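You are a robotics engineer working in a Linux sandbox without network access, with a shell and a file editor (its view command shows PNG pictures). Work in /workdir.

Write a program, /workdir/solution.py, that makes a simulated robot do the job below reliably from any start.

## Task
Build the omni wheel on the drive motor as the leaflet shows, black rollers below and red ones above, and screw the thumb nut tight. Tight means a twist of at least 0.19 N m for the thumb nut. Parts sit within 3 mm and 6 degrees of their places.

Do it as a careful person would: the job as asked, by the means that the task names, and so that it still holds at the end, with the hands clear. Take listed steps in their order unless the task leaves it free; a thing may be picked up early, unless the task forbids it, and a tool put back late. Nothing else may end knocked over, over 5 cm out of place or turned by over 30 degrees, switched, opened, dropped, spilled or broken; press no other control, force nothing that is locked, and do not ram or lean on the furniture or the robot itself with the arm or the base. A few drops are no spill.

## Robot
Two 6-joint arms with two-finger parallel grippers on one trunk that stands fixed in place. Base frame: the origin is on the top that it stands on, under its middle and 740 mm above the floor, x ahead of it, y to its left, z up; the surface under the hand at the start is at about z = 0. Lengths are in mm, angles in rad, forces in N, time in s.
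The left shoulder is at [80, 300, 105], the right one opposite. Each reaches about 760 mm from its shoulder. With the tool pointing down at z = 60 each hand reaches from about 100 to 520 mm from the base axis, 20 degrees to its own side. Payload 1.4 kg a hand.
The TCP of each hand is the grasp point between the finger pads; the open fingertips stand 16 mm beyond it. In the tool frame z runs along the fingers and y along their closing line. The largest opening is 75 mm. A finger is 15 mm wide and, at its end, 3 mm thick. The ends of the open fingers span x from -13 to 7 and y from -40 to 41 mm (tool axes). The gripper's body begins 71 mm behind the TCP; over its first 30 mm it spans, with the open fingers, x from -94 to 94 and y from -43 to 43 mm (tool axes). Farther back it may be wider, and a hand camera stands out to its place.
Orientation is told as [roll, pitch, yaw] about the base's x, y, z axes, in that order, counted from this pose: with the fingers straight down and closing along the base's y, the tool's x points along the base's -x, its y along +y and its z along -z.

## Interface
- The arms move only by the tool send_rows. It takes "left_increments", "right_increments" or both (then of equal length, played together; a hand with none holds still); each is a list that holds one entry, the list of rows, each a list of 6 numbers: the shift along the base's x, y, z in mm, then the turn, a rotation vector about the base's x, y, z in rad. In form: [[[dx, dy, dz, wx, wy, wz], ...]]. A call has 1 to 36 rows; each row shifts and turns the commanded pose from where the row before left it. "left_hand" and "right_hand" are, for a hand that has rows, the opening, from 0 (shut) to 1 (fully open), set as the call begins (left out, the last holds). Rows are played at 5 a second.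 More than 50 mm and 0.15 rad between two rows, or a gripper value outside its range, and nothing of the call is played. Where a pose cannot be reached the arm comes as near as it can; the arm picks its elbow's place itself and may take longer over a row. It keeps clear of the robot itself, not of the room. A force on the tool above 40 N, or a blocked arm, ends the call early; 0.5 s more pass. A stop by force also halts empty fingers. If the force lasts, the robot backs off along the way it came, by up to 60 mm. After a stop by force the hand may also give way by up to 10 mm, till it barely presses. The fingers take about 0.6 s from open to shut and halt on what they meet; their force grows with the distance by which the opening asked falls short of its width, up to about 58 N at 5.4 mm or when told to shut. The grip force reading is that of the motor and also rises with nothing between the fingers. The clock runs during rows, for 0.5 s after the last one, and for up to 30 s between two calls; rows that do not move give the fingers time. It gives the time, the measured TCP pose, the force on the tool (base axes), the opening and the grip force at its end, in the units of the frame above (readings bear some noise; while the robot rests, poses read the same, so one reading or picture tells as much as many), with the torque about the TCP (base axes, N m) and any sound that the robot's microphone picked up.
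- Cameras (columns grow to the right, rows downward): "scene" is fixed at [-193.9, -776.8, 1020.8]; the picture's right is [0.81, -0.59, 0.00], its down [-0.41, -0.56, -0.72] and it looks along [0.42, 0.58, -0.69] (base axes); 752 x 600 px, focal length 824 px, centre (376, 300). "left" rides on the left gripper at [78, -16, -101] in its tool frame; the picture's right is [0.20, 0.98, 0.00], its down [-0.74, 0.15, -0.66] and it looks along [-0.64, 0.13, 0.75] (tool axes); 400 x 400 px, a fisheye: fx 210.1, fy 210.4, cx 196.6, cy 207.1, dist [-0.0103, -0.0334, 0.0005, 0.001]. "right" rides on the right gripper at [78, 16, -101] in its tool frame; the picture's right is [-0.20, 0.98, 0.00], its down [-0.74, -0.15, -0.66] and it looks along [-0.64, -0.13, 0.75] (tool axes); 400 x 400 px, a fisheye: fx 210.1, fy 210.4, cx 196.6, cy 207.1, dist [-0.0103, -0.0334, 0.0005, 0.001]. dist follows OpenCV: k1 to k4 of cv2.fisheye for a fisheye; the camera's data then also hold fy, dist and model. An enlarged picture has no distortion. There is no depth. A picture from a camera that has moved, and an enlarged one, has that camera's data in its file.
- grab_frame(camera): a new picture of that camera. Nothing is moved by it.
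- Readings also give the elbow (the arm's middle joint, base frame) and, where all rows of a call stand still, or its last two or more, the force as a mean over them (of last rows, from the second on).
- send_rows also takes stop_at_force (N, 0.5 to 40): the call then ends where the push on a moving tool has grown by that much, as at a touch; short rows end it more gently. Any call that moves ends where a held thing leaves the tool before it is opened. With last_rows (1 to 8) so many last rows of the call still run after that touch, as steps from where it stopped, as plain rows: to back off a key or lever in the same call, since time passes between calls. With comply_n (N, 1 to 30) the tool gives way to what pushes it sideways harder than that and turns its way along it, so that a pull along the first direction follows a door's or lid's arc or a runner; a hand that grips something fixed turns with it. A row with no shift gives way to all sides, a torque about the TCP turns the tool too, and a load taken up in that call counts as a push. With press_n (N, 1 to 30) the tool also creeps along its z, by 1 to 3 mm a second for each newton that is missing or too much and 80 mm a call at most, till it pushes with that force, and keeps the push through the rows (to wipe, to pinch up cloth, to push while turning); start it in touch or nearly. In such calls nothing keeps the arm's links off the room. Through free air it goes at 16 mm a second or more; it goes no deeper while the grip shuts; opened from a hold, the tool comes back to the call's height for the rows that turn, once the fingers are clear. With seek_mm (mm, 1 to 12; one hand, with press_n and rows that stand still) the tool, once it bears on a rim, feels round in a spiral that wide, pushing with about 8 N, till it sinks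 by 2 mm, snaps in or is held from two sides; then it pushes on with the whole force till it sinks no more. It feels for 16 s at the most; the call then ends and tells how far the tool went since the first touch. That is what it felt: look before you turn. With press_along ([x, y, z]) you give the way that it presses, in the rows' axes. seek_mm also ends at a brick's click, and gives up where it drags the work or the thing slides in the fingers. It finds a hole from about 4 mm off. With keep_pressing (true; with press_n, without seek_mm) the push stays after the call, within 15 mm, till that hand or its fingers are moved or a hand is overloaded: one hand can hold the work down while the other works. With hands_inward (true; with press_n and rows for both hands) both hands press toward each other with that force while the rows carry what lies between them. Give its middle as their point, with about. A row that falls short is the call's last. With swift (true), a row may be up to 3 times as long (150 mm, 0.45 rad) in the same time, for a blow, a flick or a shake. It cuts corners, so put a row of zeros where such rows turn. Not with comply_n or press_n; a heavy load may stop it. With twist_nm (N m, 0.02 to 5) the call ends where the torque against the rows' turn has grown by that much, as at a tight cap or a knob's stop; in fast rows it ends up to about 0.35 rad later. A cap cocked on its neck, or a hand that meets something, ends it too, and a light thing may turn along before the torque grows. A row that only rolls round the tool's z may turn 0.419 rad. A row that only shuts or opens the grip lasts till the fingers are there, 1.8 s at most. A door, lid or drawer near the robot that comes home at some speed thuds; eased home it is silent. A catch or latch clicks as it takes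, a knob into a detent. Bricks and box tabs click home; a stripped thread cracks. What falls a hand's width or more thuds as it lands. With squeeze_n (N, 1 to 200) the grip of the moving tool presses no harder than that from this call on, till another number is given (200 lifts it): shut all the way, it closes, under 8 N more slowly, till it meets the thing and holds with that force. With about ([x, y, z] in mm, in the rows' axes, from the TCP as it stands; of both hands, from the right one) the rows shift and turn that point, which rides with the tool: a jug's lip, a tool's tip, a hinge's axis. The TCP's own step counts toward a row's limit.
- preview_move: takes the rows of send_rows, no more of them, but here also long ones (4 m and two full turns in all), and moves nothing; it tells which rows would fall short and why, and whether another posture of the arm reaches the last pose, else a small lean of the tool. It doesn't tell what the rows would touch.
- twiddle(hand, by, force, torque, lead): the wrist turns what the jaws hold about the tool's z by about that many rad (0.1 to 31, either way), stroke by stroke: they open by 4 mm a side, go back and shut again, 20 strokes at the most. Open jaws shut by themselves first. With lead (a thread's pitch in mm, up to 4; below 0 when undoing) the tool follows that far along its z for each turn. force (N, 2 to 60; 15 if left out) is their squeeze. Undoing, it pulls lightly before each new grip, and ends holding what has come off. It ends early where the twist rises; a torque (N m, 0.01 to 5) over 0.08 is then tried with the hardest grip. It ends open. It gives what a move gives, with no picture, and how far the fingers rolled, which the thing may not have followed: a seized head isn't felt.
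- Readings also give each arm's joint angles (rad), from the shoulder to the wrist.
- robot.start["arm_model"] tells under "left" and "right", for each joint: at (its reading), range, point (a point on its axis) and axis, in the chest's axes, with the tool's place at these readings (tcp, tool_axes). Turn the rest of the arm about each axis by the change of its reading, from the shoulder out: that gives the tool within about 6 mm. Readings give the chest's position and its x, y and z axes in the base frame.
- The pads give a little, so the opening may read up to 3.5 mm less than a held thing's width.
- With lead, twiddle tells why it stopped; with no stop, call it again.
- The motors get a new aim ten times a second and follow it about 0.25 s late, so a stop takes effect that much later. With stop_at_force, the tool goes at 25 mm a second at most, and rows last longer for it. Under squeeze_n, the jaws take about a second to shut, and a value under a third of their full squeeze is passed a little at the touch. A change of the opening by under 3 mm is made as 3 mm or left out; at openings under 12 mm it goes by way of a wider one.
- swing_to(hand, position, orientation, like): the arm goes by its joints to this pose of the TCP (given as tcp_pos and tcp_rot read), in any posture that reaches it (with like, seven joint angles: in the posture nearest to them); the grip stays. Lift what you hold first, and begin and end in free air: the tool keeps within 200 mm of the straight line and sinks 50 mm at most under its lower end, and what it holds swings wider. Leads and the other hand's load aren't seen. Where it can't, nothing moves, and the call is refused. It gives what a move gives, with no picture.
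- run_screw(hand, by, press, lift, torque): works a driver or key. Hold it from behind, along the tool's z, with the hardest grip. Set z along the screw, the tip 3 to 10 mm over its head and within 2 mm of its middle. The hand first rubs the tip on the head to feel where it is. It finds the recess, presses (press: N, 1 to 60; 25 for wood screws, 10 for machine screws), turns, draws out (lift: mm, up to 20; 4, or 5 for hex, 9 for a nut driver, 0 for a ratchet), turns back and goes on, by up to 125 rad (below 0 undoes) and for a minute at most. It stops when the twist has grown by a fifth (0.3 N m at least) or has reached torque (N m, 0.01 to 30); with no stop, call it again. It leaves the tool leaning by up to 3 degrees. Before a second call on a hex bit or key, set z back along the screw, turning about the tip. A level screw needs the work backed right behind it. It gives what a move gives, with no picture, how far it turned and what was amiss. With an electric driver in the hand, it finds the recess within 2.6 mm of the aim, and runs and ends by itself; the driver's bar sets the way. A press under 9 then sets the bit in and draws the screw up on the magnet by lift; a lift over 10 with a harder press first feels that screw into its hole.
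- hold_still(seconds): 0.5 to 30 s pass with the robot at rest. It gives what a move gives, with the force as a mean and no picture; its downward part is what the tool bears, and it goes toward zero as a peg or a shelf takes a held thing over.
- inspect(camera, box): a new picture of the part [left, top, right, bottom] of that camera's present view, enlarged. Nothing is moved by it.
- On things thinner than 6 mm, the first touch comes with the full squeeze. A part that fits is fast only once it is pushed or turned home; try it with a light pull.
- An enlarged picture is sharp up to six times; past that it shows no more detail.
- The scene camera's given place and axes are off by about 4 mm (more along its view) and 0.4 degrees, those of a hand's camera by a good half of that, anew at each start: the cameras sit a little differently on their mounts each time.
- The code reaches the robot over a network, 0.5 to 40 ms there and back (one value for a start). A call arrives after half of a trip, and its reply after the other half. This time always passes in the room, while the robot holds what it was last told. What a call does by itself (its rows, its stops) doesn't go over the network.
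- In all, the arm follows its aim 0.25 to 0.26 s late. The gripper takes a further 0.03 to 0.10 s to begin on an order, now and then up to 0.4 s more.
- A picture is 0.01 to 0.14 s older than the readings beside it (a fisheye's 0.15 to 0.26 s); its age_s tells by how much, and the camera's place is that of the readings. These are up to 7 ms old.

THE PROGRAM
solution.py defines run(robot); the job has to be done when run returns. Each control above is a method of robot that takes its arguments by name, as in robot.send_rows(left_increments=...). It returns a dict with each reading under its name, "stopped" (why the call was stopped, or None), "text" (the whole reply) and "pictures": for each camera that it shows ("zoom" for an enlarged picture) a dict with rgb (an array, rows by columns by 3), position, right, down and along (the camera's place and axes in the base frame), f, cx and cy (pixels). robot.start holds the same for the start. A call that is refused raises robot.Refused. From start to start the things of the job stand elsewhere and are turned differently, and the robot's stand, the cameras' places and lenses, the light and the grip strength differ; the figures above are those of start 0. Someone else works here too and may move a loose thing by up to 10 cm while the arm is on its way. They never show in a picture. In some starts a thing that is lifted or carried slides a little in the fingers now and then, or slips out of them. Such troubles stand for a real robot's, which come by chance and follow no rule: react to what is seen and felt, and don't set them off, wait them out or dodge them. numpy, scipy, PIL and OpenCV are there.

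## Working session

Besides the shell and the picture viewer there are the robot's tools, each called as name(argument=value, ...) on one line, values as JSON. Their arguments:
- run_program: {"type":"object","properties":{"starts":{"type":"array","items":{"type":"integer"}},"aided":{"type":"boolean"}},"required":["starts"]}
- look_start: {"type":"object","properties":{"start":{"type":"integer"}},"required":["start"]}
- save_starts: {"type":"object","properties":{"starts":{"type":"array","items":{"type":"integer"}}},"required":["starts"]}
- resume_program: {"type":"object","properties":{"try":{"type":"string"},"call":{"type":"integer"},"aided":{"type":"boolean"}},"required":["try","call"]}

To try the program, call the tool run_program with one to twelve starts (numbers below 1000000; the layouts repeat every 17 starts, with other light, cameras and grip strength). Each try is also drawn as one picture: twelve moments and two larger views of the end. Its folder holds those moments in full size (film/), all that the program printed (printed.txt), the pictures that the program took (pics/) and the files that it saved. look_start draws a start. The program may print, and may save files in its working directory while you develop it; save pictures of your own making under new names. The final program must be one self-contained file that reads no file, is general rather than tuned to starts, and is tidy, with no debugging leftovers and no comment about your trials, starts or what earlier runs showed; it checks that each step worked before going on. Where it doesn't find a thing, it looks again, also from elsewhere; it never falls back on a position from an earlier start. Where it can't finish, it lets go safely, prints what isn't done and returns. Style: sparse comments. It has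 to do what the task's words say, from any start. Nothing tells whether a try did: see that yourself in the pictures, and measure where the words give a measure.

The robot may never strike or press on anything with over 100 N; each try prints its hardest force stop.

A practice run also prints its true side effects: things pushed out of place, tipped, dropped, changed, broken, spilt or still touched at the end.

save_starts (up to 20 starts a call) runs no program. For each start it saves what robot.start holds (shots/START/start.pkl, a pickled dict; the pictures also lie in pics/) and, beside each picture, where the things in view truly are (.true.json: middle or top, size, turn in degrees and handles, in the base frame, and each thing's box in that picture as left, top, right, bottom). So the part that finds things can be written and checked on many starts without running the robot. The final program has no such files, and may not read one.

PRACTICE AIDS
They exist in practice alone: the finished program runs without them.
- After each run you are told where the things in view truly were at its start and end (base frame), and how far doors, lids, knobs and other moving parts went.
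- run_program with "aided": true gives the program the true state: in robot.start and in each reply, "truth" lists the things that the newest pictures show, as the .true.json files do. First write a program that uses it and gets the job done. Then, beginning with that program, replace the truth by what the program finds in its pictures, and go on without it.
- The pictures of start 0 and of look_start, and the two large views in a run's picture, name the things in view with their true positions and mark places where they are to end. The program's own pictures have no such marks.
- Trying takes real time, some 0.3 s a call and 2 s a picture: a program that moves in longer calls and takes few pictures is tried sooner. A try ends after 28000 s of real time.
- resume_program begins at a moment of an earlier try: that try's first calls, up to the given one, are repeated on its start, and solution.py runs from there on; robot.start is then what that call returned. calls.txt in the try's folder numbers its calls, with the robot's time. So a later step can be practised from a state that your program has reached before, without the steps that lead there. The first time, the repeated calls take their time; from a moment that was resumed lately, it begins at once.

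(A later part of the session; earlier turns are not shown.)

```bash
cd /workdir/dev; cp -r src src_022 2>/dev/null; wc -l src/*.py
```

```text
   85 src/a_base.py
  200 src/b_shapes.py
  320 src/c_fit.py
   62 src/d_kin.py
  231 src/e_robot.py
  149 src/f_plan.py
  176 src/g_survey.py
  429 src/h_work.py
   43 src/z_main.py
 1695 total
```

```bash
cd /workdir/dev; cat src/a_base.py src/b_shapes.py src/c_fit.py
```

```text
"""Builds the omni wheel on the drive motor: white plate, black rollers, blue plate, red rollers, yellow plate, nut."""
import collections
import contextlib
import functools
import itertools

import cv2
import numpy as np
from scipy import ndimage
from scipy.spatial import ConvexHull, cKDTree
from scipy.spatial.transform import Rotation

DEG = np.pi / 180
UP = np.array([0.0, 0.0, 1.0])
DOWN = np.diag([-1.0, 1.0, -1.0])


# ---------------------------------------------------------------- poses

def unit(v):
    v = np.asarray(v, float)
    return v / np.maximum(np.linalg.norm(v, axis=-1, keepdims=True), 1e-12)


def rot(v):
    return cv2.Rodrigues(np.array(v, float))[0]


def rotvec(R):
    return Rotation.from_matrix(R).as_rotvec()


def pose(p=(0, 0, 0), R=None):
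    T = np.eye(4)
    T[:3, 3] = p
    if R is not None:
        T[:3, :3] = R
    return T


def upright(p, yaw=0.0):
    return pose(p, rot([0, 0, yaw]))


def inv(T):
    return pose(-T[:3, :3].T @ T[:3, 3], T[:3, :3].T)


def apply(T, P):
    return np.asarray(P, float) @ T[:3, :3].T + T[:3, 3]


def shifted(T, d):
    return pose(T[:3, 3] + d, T[:3, :3])


def nudged(T, x):
    return pose(T[:3, 3] + x[:3], rot(x[3:]) @ T[:3, :3])


def offset(A, B):
    """The shift and the turn that lead from pose B to pose A."""
    return np.r_[A[:3, 3] - B[:3, 3], rotvec(A[:3, :3] @ B[:3, :3].T)]


def yaw_of(T):
    return np.arctan2(T[1, 0] - T[0, 1], T[0, 0] + T[1, 1])


def tilt_of(T):
    return np.arccos(np.clip(T[2, 2], -1, 1))


def wrap(a, period=2 * np.pi):
    return (a + period / 2) % period - period / 2


def turn_between(a, b):
    axis = np.cross(a, b)
    return rot(unit(axis) * np.arctan2(np.linalg.norm(axis), np.dot(a, b)))


def norm(v):
    return np.linalg.norm(v, axis=-1)


# ---------------------------------------------------------------- shapes

class Solid:
    """A convex piece, with its outward planes and its edges cut into short lengths."""

    def __init__(self, points, colour=None, drawn=True):
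        points = np.asarray(points, float)
        hull = ConvexHull(points)
        self.colour, self.points = colour, points[hull.vertices]
        self.planes = np.unique(hull.equations.round(5), axis=0)
        self.middle = (points.min(0) + points.max(0)) / 2
        self.radius = norm(points - self.middle).max()
        self.triangles = points[hull.simplices]
        self.edges = []
        if not drawn:
            return
        normals = hull.equations[:, :3]
        for i, (corners, others) in enumerate(zip(hull.simplices, hull.neighbors)):
            for k, j in enumerate(others):
                if j > i and normals[i] @ normals[j] < 0.99999:
                    a, b = points[np.delete(corners, k)]
                    n = int(np.ceil(norm(b - a) / 2.0))
                    self.edges += [[a + (b - a) * (m + 0.5) / n, (b - a) / n, normals[i], normals[j]]
                                   for m in range(n)]

    def outside(self, P):
        """How far points lie outside (a lower bound), negative within."""
        return (P @ self.planes[:, :3].T + self.planes[:, 3]).max(-1)

    def blocks(self, eye, P):
        ray = P - eye
        t = np.clip((ray @ (self.middle - eye)) / (ray * ray).sum(1), 0, 1)
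        near = np.flatnonzero(norm(eye + t[:, None] * ray - self.middle) < self.radius)
        hit = np.zeros(len(P), bool)
        slope = ray[near] @ self.planes[:, :3].T
        slope[np.abs(slope) < 1e-9] = 1e-9
        t = -(self.planes[:, :3] @ eye + self.planes[:, 3]) / slope
        enter = np.where(slope < 0, t, 0).max(1, initial=0)
        hit[near] = enter < np.where(slope > 0, t, 1).min(1, initial=1)
        return hit


class Shape:
    """A union of convex pieces; only the edges that lie on its surface are kept."""

    def __init__(self, solids):
        self.solids = solids
        edges = np.array([e for s in solids for e in s.edges]).reshape(-1, 4, 3)
        colour = np.array([s.colour for s in solids for _ in s.edges], object)
        p, n1, n2 = edges[:, 0], edges[:, 2], edges[:, 3]
        split = unit(n1 - n2)
        a, b = (self.outside(p + 0.25 * unit(n + k * split)) < 0 for n, k in ((n1, 3), (n2, -3)))
        a, b = a | (self.outside(p + 0.2 * (n1 - 0.5 * n2)) < 0), b | (self.outside(p + 0.2 * (n2 - 0.5 * n1)) < 0)
        sharp = (n1 * n2).sum(1) < 0.85
        keep = (self.outside(p + 0.1 * unit(n1 + n2)) > 0) & ~(sharp & (a | b))
        self.p, self.t, self.n1, self.n2 = edges[keep].transpose(1, 0, 2)
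        self.sharp, self.colour = sharp[keep], colour[keep]
        self.points = np.concatenate([s.points for s in solids])

    def outside(self, P):
        return np.min([s.outside(P) for s in self.solids], 0)

    def blocks(self, eye, P):
        return np.any([s.blocks(eye, P) for s in self.solids], 0)

    @functools.lru_cache(None)
    def skin(self, step):
        """Points about a step apart on the surface."""
        found = []
        for corners in np.concatenate([s.triangles for s in self.solids]):
            n = int(norm(corners - np.roll(corners, 1, 0)).max() / step * 1.3) + 1
            i, j = np.triu_indices(n + 1)
            found.append(np.c_[i, j - i, n - j] @ corners / n)
        P = np.concatenate(found)
        return P[np.unique((P / step).round().astype(int), axis=0, return_index=True)[1]]


def ring(r, z, n=40):
    a = np.arange(n) * 2 * np.pi / n
    return np.c_[r * np.cos(a), r * np.sin(a), np.full(n, z)]


def lathe(profile, n=40):
    return np.concatenate([ring(r, z, n) for r, z in profile])


def prism(outline, z0, z1, yaw=0.0):
    return apply(upright([0, 0, 0], yaw), [[x, y, z] for x, y in outline for z in (z0, z1)])


def box(x0, x1, y0, y1, z0, z1):
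    return np.array(list(itertools.product((x0, x1), (y0, y1), (z0, z1))), float)


def rounded_box(hx, hy, z0, z1, r):
    a = np.linspace(0, np.pi / 2, 5)
    cap = np.array([[np.cos(u) * np.cos(v), np.sin(u) * np.cos(v), np.sin(v)] for u in a for v in a])
    corner = r * np.unique(cap.round(9), axis=0) + [hx - r, hy - r, (z1 - z0) / 2 - r]
    return np.concatenate([corner * s for s in box(-1, 1, -1, 1, -1, 1)]) + [0, 0, (z0 + z1) / 2]


HOLE, HUB, SEAT_RADIUS = 8.3, 17.0, 46.0
QUARTERS = np.arange(4) * np.pi / 2


def hub(z0, z1, colour):
    a = np.linspace(-np.pi / 4, np.pi / 4, 11)
    outline = [(HOLE, -HOLE), (HOLE, HOLE)] + list(zip(HUB * np.cos(a), HUB * np.sin(a)))
    return [Solid(prism(outline, z0, z1, q), colour) for q in QUARTERS]


def star(z0, z1, yaw, colour, notched):
    """Four arms with wedge-shaped heads; at yaw 0 they lie on the diagonals."""
    rim = [(52.4, 21), (52.4, 26.5), (48.5, 33.9), (41, 41), (21, 21)]
    spoke = [(13, -6.5), (13, 6.5), (38, 6.5), (38, -6.5)]
    pieces = []
    for q in QUARTERS + yaw:
        pieces.append(prism(spoke, z0, z1, q + np.pi / 4))
        for flip in (1, -1):
            half = [prism(rim, z0, z1 - 6 if notched else z1)]
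            if notched:
                half += [prism([(51.6, 27.7), (48.5, 33.9), (41, 41), (27.7, 27.7)], z1 - 6, z1),
                         np.r_[prism([(21, 21), (41.3, 21), (41.3, 27.7), (27.7, 27.7)], z1 - 6, z1),
                               box(42, 43, 21, 27.7, z1 - 6, z1 - 1.8)],
                         np.r_[box(50.6, 52.4, 21, 26.5, z1 - 6, z1), box(49, 50, 21, 26.5, z1 - 6, z1 - 1.8)]]
            pieces += [apply(upright([0, 0, 0], q), h if flip > 0 else h[:, [1, 0, 2]]) for h in half]
    return [Solid(p, colour) for p in pieces]


def roller(colour):
    x = np.linspace(-20, 20, 11)
    barrel = lathe(zip(np.sqrt(60 ** 2 - x ** 2) - SEAT_RADIUS, x), 32)
    pin = lathe([(2.1, -26.5), (2.5, -26.1), (2.5, 26.1), (2.1, 26.5)], 16)
    return Shape([Solid(barrel[:, [2, 0, 1]], colour), Solid(pin[:, [2, 0, 1]], "steel")])


COLLAR_TOP, SQUARE_TOP, SHAFT_TOP = 80.0, 126.5, 143.0


def motor():
    square = np.r_[box(-8, 8, -8, 8, 79, 123.8), box(-5.9, 5.9, -5.9, 5.9, SQUARE_TOP, SQUARE_TOP)]
    return Shape([Solid(rounded_box(64.8, 59.8, 0, 12.4, 2), "grey"),
                  Solid(rounded_box(29, 29, 9, 56, 2.8), "black"),
                  Solid(rounded_box(30.2, 30.2, 49.3, 66, 5), "steel"),
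                  Solid(lathe([(16.8, 63), (16.8, 79.3)]), "steel"),
                  Solid(square, "steel"),
                  Solid(lathe([(4.7, SQUARE_TOP), (4.7, 140), (4, SHAFT_TOP)], 24), "steel")])


def nut():
    a = np.linspace(0, np.pi / 4, 6)
    wedge = [(r * np.cos(u), r * np.sin(u)) for r, angles in ((17.8, a), (5.6, a[[0, -1]])) for u in angles]
    return Shape([Solid(prism(wedge, 4, 16, k * np.pi / 4), "brass") for k in range(8)])


def rack():
    posts = [box(x + e - 2.5, x + e + 2.5, y - 7, y + 7, 4, 26) for x, y in RACK_SEATS for e in (-24, 24)]
    return Shape([Solid(box(-85, 85, -98, 98, 0, 4), "grey")] + [Solid(p, "grey", False) for p in posts])


def finger():
    """The finger on the +y side with the hand shut, in the tool's frame."""
    cuts = [np.r_[box(x0, x1, y0, y0 + 0.8, z, z), box(x0 + 0.9, x1 - 1.1, y1, y1, z, z)] for z, x0, x1, y0, y1 in (
        (16, -5.4, 5, 0, 2.9), (14.8, -6.4, 6, 0, 3.2), (0.6, -19.2, 6.7, 0, 5.1), (-20, -36, 8.1, 1.1, 8.9),
        (-32, -50, 9.5, 1.3, 14), (-48, -88, 11, 1.5, 21), (-58, -94, 12, 1.5, 22))]
    return Shape([Solid(np.r_[a, b], "black", a[0, 2] > 0) for a, b in zip(cuts, cuts[1:])])


def palm():
    return Shape([Solid(p, None, False) for p in (box(-94, 6, -43, 43, -90, -68), box(-94, -30, -25, 25, -68, -58),
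                                                  lathe([(32, -90), (32, -200)], 12) - [44, 0, 0])])


def fittings():
    """The hand camera on its bracket, and the box opposite."""
    bracket = np.r_[box(70, 85, -24, 24, -125, -110), box(-20, -5, -8, 8, -175, -160)]
    return Shape([Solid(p, None, False) for p in (box(61, 95, -33, 33, -125, -85), bracket,
                                                  box(-112, -70, -20, 20, -135, -90))])


RACK_SEATS = list(itertools.product((-45, 45), (-75, -25, 25, 75)))
MAST = np.array([[0.0, 0, 60], [-165, 0, 540]])
FINGER, PALM, FITTINGS = finger(), palm(), fittings()
LINK = Shape([Solid(lathe([(50, 0), (50, 264)], 12), None, False)])
SHEET = Shape([Solid([(x, y + e, z) for x in (-210, 210) for y, z in ((-71, -134), (71, 134)) for e in (0, 2)], "grey")])
SHAPES = {
    "white": Shape(hub(0, 12, "white") + star(0, 12, 0, "white", True)),
    "blue": Shape(hub(0, 28, "blue") + star(0, 7, 0, "blue", False) + star(16, 28, np.pi / 4, "blue", True)),
    "yellow": Shape(hub(0, 7, "yellow") + star(0, 7, np.pi / 4, "yellow", False)),
    "black": roller("black"),
    "red": roller("red"),
    "nut": nut(),
    "motor": motor(),
    "rack": rack(),
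    "leaflet": Shape([Solid([(x, y, z) for x in (-210, 210) for y, z in ((-97, 0), (45, 268), (97, 0))], None, False)]),
    "mast": Shape([Solid(lathe([(52, 0), (52, 65)], 12), None, False),
                   Solid(np.concatenate([ring(24, 0, 8) + end for end in MAST]), None, False)]),
}


# ---------------------------------------------------------------- pictures and model fitting

def ramp(x, a, b):
    return np.clip((x - a) / (b - a), 0, 1)


def tint_of(rgb):
    """The camera's colour cast and brightness, from the green table top."""
    level = np.log(rgb[::3, ::3].reshape(-1, 3) + 8.0)
    red, green, blue = level.T
    table = (2 * green - red - blue > 0.2) & (green > np.maximum(red, blue) + 0.04) & (green > 3.9)
    return np.median(level[table], 0) + [0.16, 0, 0.13] if table.sum() > 50 else np.full(3, 5.0)


def likeness(rgb, tint, name, faded=1.0):
    """How well pixels suit a colour, or that colour faded by glare, from 0 to 1."""
    level = np.log(rgb + 8.0) - tint
    u, w, bright = faded * (level[..., 0] - level[..., 1]), faded * (level[..., 2] - level[..., 1]), level.max(-1)
    if name == "blue":
        return ramp(w - u, 0.25, 0.5) * ramp(w, 0.1, 0.25)
    if name == "yellow":
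        return ramp(w, -0.42, -0.62) * ramp(u, 0.65, 0.45) * ramp(u, -0.05, 0.08)
    if name == "brass":
        return ramp(w, -0.22, -0.4) * ramp(u, -0.12, -0.02)
    if name == "red":
        return ramp(u, 0.4, 0.7) * ramp(w, -0.5, -0.3)
    if name == "green":
        return ramp(u + w, -0.12, -0.22) * ramp(np.abs(u - w), 0.3, 0.18)
    if name == "black":
        return ramp(bright, -0.45, -0.75) * ramp(np.hypot(u, w), 0.3, 0.18)
    if name == "steel":
        return ramp(np.hypot(u, w), 0.4, 0.25)
    neutral = ramp(np.hypot(u, w), 0.18, 0.1)
    return neutral * ramp(bright, -0.25, 0.15) if name == "white" else neutral


class View:
    """A picture with its camera; T takes the camera's axes (right, down, along) into the base frame."""

    def __init__(self, data, tint=None, fixed=False):
        self.rgb, self.fixed = np.ascontiguousarray(data["rgb"]), fixed
        self.tint = tint_of(self.rgb) if tint is None else tint
        axes = np.array([data["right"], data["down"], data["along"]], float).T
        self.T = pose(data["position"], rot(rotvec(axes)))
        self.f = np.array([data["f"], data.get("fy", data["f"])], float)
        self.c = np.array([data["cx"], data["cy"]], float) - 0.5
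        self.k = np.array(data["dist"], float) if data.get("model") == "fisheye" else None
        self.size = np.array(self.rgb.shape[1::-1])
        self.smooth = cv2.GaussianBlur(self.rgb.astype(np.float32), (0, 0), 0.7)

    @property
    def eye(self):
        return self.T[:3, 3]

    def project(self, P):
        d = (np.asarray(P, float) - self.eye) @ self.T[:3, :3]
        if self.k is None:
            return d[..., :2] / np.maximum(d[..., 2:], 1e-3) * self.f + self.c
        r = np.maximum(norm(d[..., :2]), 1e-9)
        a = np.minimum(np.arctan2(r, d[..., 2]), 1.4)
        a = a * np.polyval(np.r_[self.k[::-1], 1], a * a)
        return d[..., :2] * (a / r)[..., None] * self.f + self.c

    def inside(self, uv, margin=2):
        ok = ((uv >= margin) & (uv <= self.size - 1 - margin)).all(-1)
        return ok if self.k is None else ok & (norm(uv - self.c) < 1.02 * self.f[0] - margin)

    def sample(self, uv):
        flat = np.clip(uv, -9, 9999).reshape(-1, uv.shape[-2], 2).astype(np.float32)
        out = cv2.remap(self.smooth, flat, None, cv2.INTER_LINEAR, borderMode=cv2.BORDER_REPLICATE)
        return out.reshape(uv.shape[:-1] + (3,))

    def shows(self, P, colour):
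        """How well the picture suits a colour at these points; 0 outside it."""
        uv = self.project(P)
        return likeness(self.sample(uv), self.tint, colour) * self.inside(uv)


def visible_edges(view, items, blockers=(), limit=500):
    """Points on the visible edges of the (shape, pose) items: place, direction, outward side, outline, colour."""
    found = []
    for shape, T in items:
        eye = apply(inv(T), view.eye)
        to_eye = unit(eye - shape.p)
        f1, f2 = (to_eye * shape.n1).sum(1), (to_eye * shape.n2).sum(1)
        outline = f1 * f2 < 0
        k = outline | (shape.sharp & (f1 > 0.08) & (f2 > 0.08))
        R = T[:3, :3]
        found.append((apply(T, shape.p[k]), shape.t[k] @ R.T, unit(shape.n1[k] + shape.n2[k]) @ R.T,
                      outline[k], shape.colour[k]))
    p, t, out, outline, colour = (np.concatenate(x) for x in zip(*found))
    uv = view.project(p)
    length = np.minimum(norm(view.project(p + t) - uv), 50) * view.inside(uv, 3)
    step = max(length.sum() / (2 * limit), 2.0)
    k = np.flatnonzero(np.diff(np.floor(np.cumsum(length) / step), prepend=0) > 0)
    for shape, T in list(items) + list(blockers):
        if len(k):
            k = k[~shape.blocks(apply(inv(T), view.eye), apply(inv(T), p[k] + 0.15 * out[k]))]
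    return p[k], unit(t[k]), out[k], outline[k], colour[k]


class Probe:
    """Search lines across the model's edges in one view, with the picture's edge strength along them."""

    def __init__(self, view, items, blockers, reach, limit):
        self.view = view
        self.p, t, out, self.outline, self.colour = visible_edges(view, items, blockers, limit)
        if len(self.p) < 4:
            self.p = self.p[:0]
            return
        self.uv = view.project(self.p)
        along = unit(view.project(self.p + 0.1 * t) - self.uv)
        n = np.c_[-along[:, 1], along[:, 0]]
        self.n = n * np.where(((view.project(self.p + 0.1 * out) - self.uv) * n).sum(1) < 0, -1, 1)[:, None]
        steps = np.arange(-reach - 3, reach + 4)
        line = self.uv[:, None] + steps[None, :, None] * self.n[:, None]
        rgb = sum(view.sample(line + s * along[:, None]) for s in (-1.3, 0, 1.3)) / 3
        level = np.log(rgb + 14)
        change = level[:, 2:] - level[:, :-2]
        grey = change.mean(2, keepdims=True)
        slope = np.sqrt(grey[..., 0] ** 2 + 2 * ((change - grey) ** 2).sum(2))
        left, mid, right = slope[:, 1:-3], slope[:, 2:-2], slope[:, 3:-1]
        peak = (mid > left) & (mid >= right) & view.inside(line[:, 3:-3])
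        self.at = steps[3:-3] + np.clip(0.5 * (left - right) / np.minimum(left - 2 * mid + right, -1e-9), -0.5, 0.5)
        height = mid - 0.5 * np.minimum(slope[:, :-4], slope[:, 4:])
        self.strength = peak * np.clip((height - 0.025) / 0.09, 0, 1)
        for name in set(self.colour):
            k = self.colour == name
            like = likeness(rgb[k], view.tint, name)
            if name in ("blue", "red", "yellow"):
                like = np.maximum(like, 0.8 * likeness(rgb[k], view.tint, name, 2.2))
            inner = np.maximum(like[:, :-6], like[:, 1:-5])
            outer = np.minimum(like[:, 5:-1], like[:, 6:])
            if name == "white":
                inner = np.maximum(inner, 0.6 * likeness(rgb[k], view.tint, "grey")[:, 1:-5])
            self.strength[k] *= inner * np.where(self.outline[k, None], 1 - 0.5 * outer, 0.2 + 0.5 * outer)

    def match(self, points, sigma):
        """For each line: how far along it the likely edge lies from the point, and how sure that is."""
        gap = self.at - ((self.view.project(points) - self.uv) * self.n).sum(1)[:, None]
        w = self.strength * np.exp(-0.5 * (gap / sigma) ** 2)
        total = w.sum(1)
        return (w * gap).sum(1) / (total + 1e-9), total / (total + 0.25)


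class Fit:
    def __init__(self, T, score, count):
        self.T, self.score, self.count = T, score, count
        self.merit = score * min(count / 80, 1)


def fit(views, parts, T, prior=None, blockers=(), reaches=(16, 8, 4), limit=400):
    """Moves the rigid set of (shape, pose) parts from pose T till its edges lie on those of the pictures.

    prior is (pose, 6 x 6 information matrix) for shift and turn in the frame of the fit.
    """
    home, stiffness = prior or (T, np.diag([1 / 30.0 ** 2] * 3 + [1 / 0.3 ** 2] * 3))
    score, count = 0.0, 0
    for reach in reaches:
        probes = [Probe(v, [(s, T @ L) for s, L in parts], blockers, reach, limit) for v in views]
        probes = [(p, apply(inv(T), p.p)) for p in probes if len(p.p)]
        if not probes:
            return Fit(T, 0.0, 0)
        for sigma in np.maximum(reach * np.array([0.55, 0.45, 0.35, 0.27, 0.2, 0.2]), 0.8):
            H, g = stiffness.copy(), stiffness @ offset(home, T)
            for probe, local in probes:
                P = apply(T, local)
                gap, w = probe.match(P, sigma)
                uv = probe.view.project(P)
                J = np.stack([((probe.view.project(P + 0.05 * e) - uv) * probe.n).sum(1) / 0.05 for e in np.eye(3)], 1)
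                J = np.c_[J, np.cross(P - T[:3, 3], J)]
                w = w / (10 * sigma ** 2)
                H += J.T @ (J * w[:, None])
                g += J.T @ (w * gap)
            T = nudged(T, np.linalg.solve(H, g))
        sure = np.concatenate([probe.match(apply(T, local), 1.0)[1] for probe, local in probes])
        score, count = sure.mean() / 0.8, len(sure)
    return Fit(T, score, count)


# ---------------------------------------------------------------- searching a picture

CELL = 2.5
SEARCH = {  # colour, height of the outline over the table, over the part's origin, yaws to try
    "white": ("white", 15, 10, np.arange(0, 90, 7.5)),
    "blue": ("blue", 26, 22, np.arange(0, 90, 7.5)),
    "yellow": ("yellow", 19, 6, np.arange(0, 90, 7.5)),
    "black": ("black", 21, 0, np.arange(0, 180, 15)),
    "red": ("red", 21, 0, np.arange(0, 180, 15)),
    "nut": ("yellow", 11, 11, [0]),
    "motor": ("grey", 6, 6, np.arange(0, 180, 7.5)),
    "rack": ("grey", 4, 4, np.arange(0, 180, 7.5)),
}


@functools.lru_cache(None)
def stencils(name):
    """The thing's outline from above at each yaw: positive within, negative in a band around it."""
    shape, made = SHAPES[name], []
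    n = int(norm(shape.points[:, :2]).max() / CELL) + 7
    for yaw in SEARCH[name][3]:
        mask = np.zeros((2 * n + 1, 2 * n + 1), np.uint8)
        for solid in shape.solids:
            if solid.colour != "steel":
                xy = apply(upright([0, 0, 0], yaw * DEG), solid.points)[:, 1::-1] / CELL + n
                cv2.fillConvexPoly(mask, cv2.convexHull((16 * xy).round().astype(np.int32)), 1, shift=4)
        within, around = ndimage.distance_transform_edt(mask), ndimage.distance_transform_edt(1 - mask)
        within, around = (within > 1) & (within < 9), (around > 1) & (around < 6)
        made.append((within / within.sum() - around / around.sum()).astype(np.float32))
    return made


def hunt(view, name, middle=(300, 0), reach=650, count=4):
    """Rough poses at which the picture, laid out on the table, looks like the thing; the best first."""
    colour, z, lift, yaws = SEARCH[name]
    steps = np.arange(-reach - 90, reach + 90, CELL)
    P = np.stack(np.meshgrid(middle[0] + steps, middle[1] + steps, [z], indexing="ij"), -1)[:, :, 0]
    like = view.shows(P, colour)
    if colour == "grey":
        like = np.maximum(like, 0.6 * view.inside(view.project(P))) * (1 - view.shows(P, "green"))
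    scores = np.array([cv2.filter2D(like.astype(np.float32), -1, k) for k in stencils(name)])
    best = scores.max(0) * (norm(P[..., :2] - middle[:2]) < reach)
    peaks = np.argwhere((best == ndimage.maximum_filter(best, 13)) & (best > 0.2))
    peaks = sorted(map(tuple, peaks), key=lambda ij: -best[ij])[:count]
    return [upright(P[i, j] - lift * UP, yaws[scores[:, i, j].argmax()] * DEG) for i, j in peaks]


def spread(mm, degrees):
    """An information matrix for a pose that is known to about so much."""
    return np.diag(1 / np.r_[np.broadcast_to(mm, 3), np.broadcast_to(degrees, 3) * DEG] ** 2)


def scattered(T, rings, step=11.0):
    return [shifted(T, d) for k in range(rings + 1) for d in ring(k * step, 0, max(6 * k, 1))]


def lookalikes(name, T, riders=()):
    square = (0, 90, 180, 270) if riders else (0, 90)
    angles = {"blue": (0, 22.5, 45, 67.5), "motor": square, "rack": square, "red": (0, 40, -40), "black": (0, 40, -40)}
    return [T @ upright([0, 0, 0], a * DEG) for a in angles.get(name, [0])]


def lock_on(view, name, starts, blockers=(), riders=()):
    """Fits a thing from each of some rough poses, and gives the best fit."""
    pivot = pose(90 * UP * (name == "motor"))
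    parts = [(s, inv(pivot) @ L) for s, L in [(SHAPES[name], np.eye(4)), *riders]]
    here = (starts[0] @ pivot)[:3, 3]
    wide = np.clip(9 * norm(view.project(here + view.T[:3, 0]) - view.project(here)), 4, 24)
    reaches = np.geomspace(wide, 3, 3).round().astype(int)
    known = spread([15, 15, 6 if view.fixed else 12], [1, 1, 20] if view.fixed and name not in PLATES else [8, 8, 20])
    best = max((fit([view], parts, T @ pivot, (T @ pivot, known), blockers, reaches, 150) for T in starts),
               key=lambda f: f.merit)
    for _ in range(2):
        best = fit([view], parts, best.T, (shifted(best.T, (here[2] - best.T[2, 3]) * UP), known), blockers, reaches[1:])
    best.T = best.T @ inv(pivot)
    return best


def find_near(view, name, T, blockers, riders):
    """Finds a thing about where it is thought to be, or else within a hand's breadth of there."""
    best = lock_on(view, name, scattered(T, 3 if name in ("motor", "rack") else 2), blockers, riders)
    if best.merit > 0.65:
        return best
    starts = [[shifted(S, z * UP) for z in (16, -16) for S in scattered(T, 3, 14)]]
    starts += [[S for L in lookalikes(name, rough, riders) for S in scattered(L, 1)]
               for rough in [best.T] + hunt(view, name, T[:3, 3], 130, 3)]
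    return max([best] + [lock_on(view, name, some, blockers, riders) for some in starts],
               key=lambda f: f.merit - norm(f.T[:3, 3] - T[:3, 3]) / 1000 - abs(yaw_of(inv(T) @ f.T)) / 40)


def grounded(view, p, z):
    """The point at the same bearing and distance from the camera, but at a known height."""
    d, drop = p - view.eye, z - view.eye[2]
    return view.eye + unit(d * [1, 1, 0]) * np.sqrt(max(d @ d - drop ** 2, 1)) + drop * UP


DRAWINGS = {  # the leaflet's main blots by colour: right and up from the middle of the sheet, radius
    (0.7, 0.7, 0.7): [(-52, 22, 28), (48, 20, 26), (152, 20, 26), (-152, -108, 28), (-50, -110, 28)],
    (0.35, 0.35, 0.35): [(-150, 22, 34), (48, 62, 24), (55, -105, 36)],
    (0.2, 0.3, 0.55): [(152, 63, 26), (182, 105, 12)],
    (0.7, 0.45, 0.5): [(-153, -68, 24), (-115, -26, 12)],
    (0.7, 0.4, 0.2): [(-50, -70, 18), (-53, -26, 13), (52, -55, 31), (152, -90, 47)],
}


def leaflet_match(view, places, step):
    """How well the picture agrees with the leaflet standing at each of the places (x, y, z, yaw)."""
    u, v = (a.ravel() for a in np.meshgrid(np.arange(-200, 201, step), np.arange(135, -170, -step)))
    ink = np.where(v[:, None] < -152, [0.55, 0.7, 0.58], 1.0)
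    for colour, blots in DRAWINGS.items():
        for a, b, r in blots:
            ink[np.hypot(u - a, v - b) < r] = colour
    y, z, c, s = -97 + 0.47 * (v + 152), 0.88 * (v + 152), np.cos(places[:, 3:]), np.sin(places[:, 3:])
    uv = view.project(places[:, None, :3] + np.stack(np.broadcast_arrays(c * u - s * y, s * u + c * y, z), -1))
    w = view.inside(uv)[..., None] + 1e-6
    seen, ink = (x - (w * x).sum(1, keepdims=True) / w.sum(1, keepdims=True)
                 for x in (np.log(view.sample(uv) + 14), np.log(ink)[None]))
    seen, ink = (w * (x - 0.6 * x.mean(2, keepdims=True)) for x in (seen, ink))
    size = (seen ** 2).sum((1, 2)) * (ink ** 2).sum((1, 2)) + 1e-3
    return (seen * ink).sum((1, 2)) * np.sqrt(w.mean((1, 2)) / size)


def find_leaflet(view):
    """Finds the leaflet, which faces the middle of the table, by its drawings and then by its edges."""
    places = np.array([(x, y, z, np.arctan2(y, x - 250) - np.pi / 2 + a * DEG)
                       for x in range(150, 851, 25) for y in range(-550, 551, 25) if 200 < np.hypot(x - 250, y) < 620
                       for z in ([0] if view.fixed else range(-44, 45, 22)) for a in range(-56, 57, 7)])
    rng = np.random.default_rng(0)
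    for step, keep, sway in ((50, 1500, 0), (25, 30, 0), (12, 8, 12), (12, 4, 8), (12, 1, 4)):
        more = np.repeat(places, 40 if sway else 0, 0)
        places = np.r_[places, rng.normal(more, sway * np.array([1, 1, 0.1 if view.fixed else 1, 0.005]))]
        scores = np.concatenate([leaflet_match(view, places[k:k + 3000], step) for k in range(0, len(places), 3000)])
        places = places[np.argsort(-scores)[:keep]]
    middle = pose([0, -25, 134])
    T = upright(places[0, :3], places[0, 3]) @ middle
    known = spread([30, 30, 4], [0.5, 0.5, 8]) if view.fixed else spread(40, 8)
    found = fit([view], [(SHEET, np.eye(4))], T, (T, known), (), (12, 8, 5, 3))
    T = upright(grounded(view, found.T[:3, 3], middle[2, 3]), yaw_of(found.T)) @ inv(middle)
    return Fit(T, min(found.score, 1.6 * scores.max()), found.count)
```

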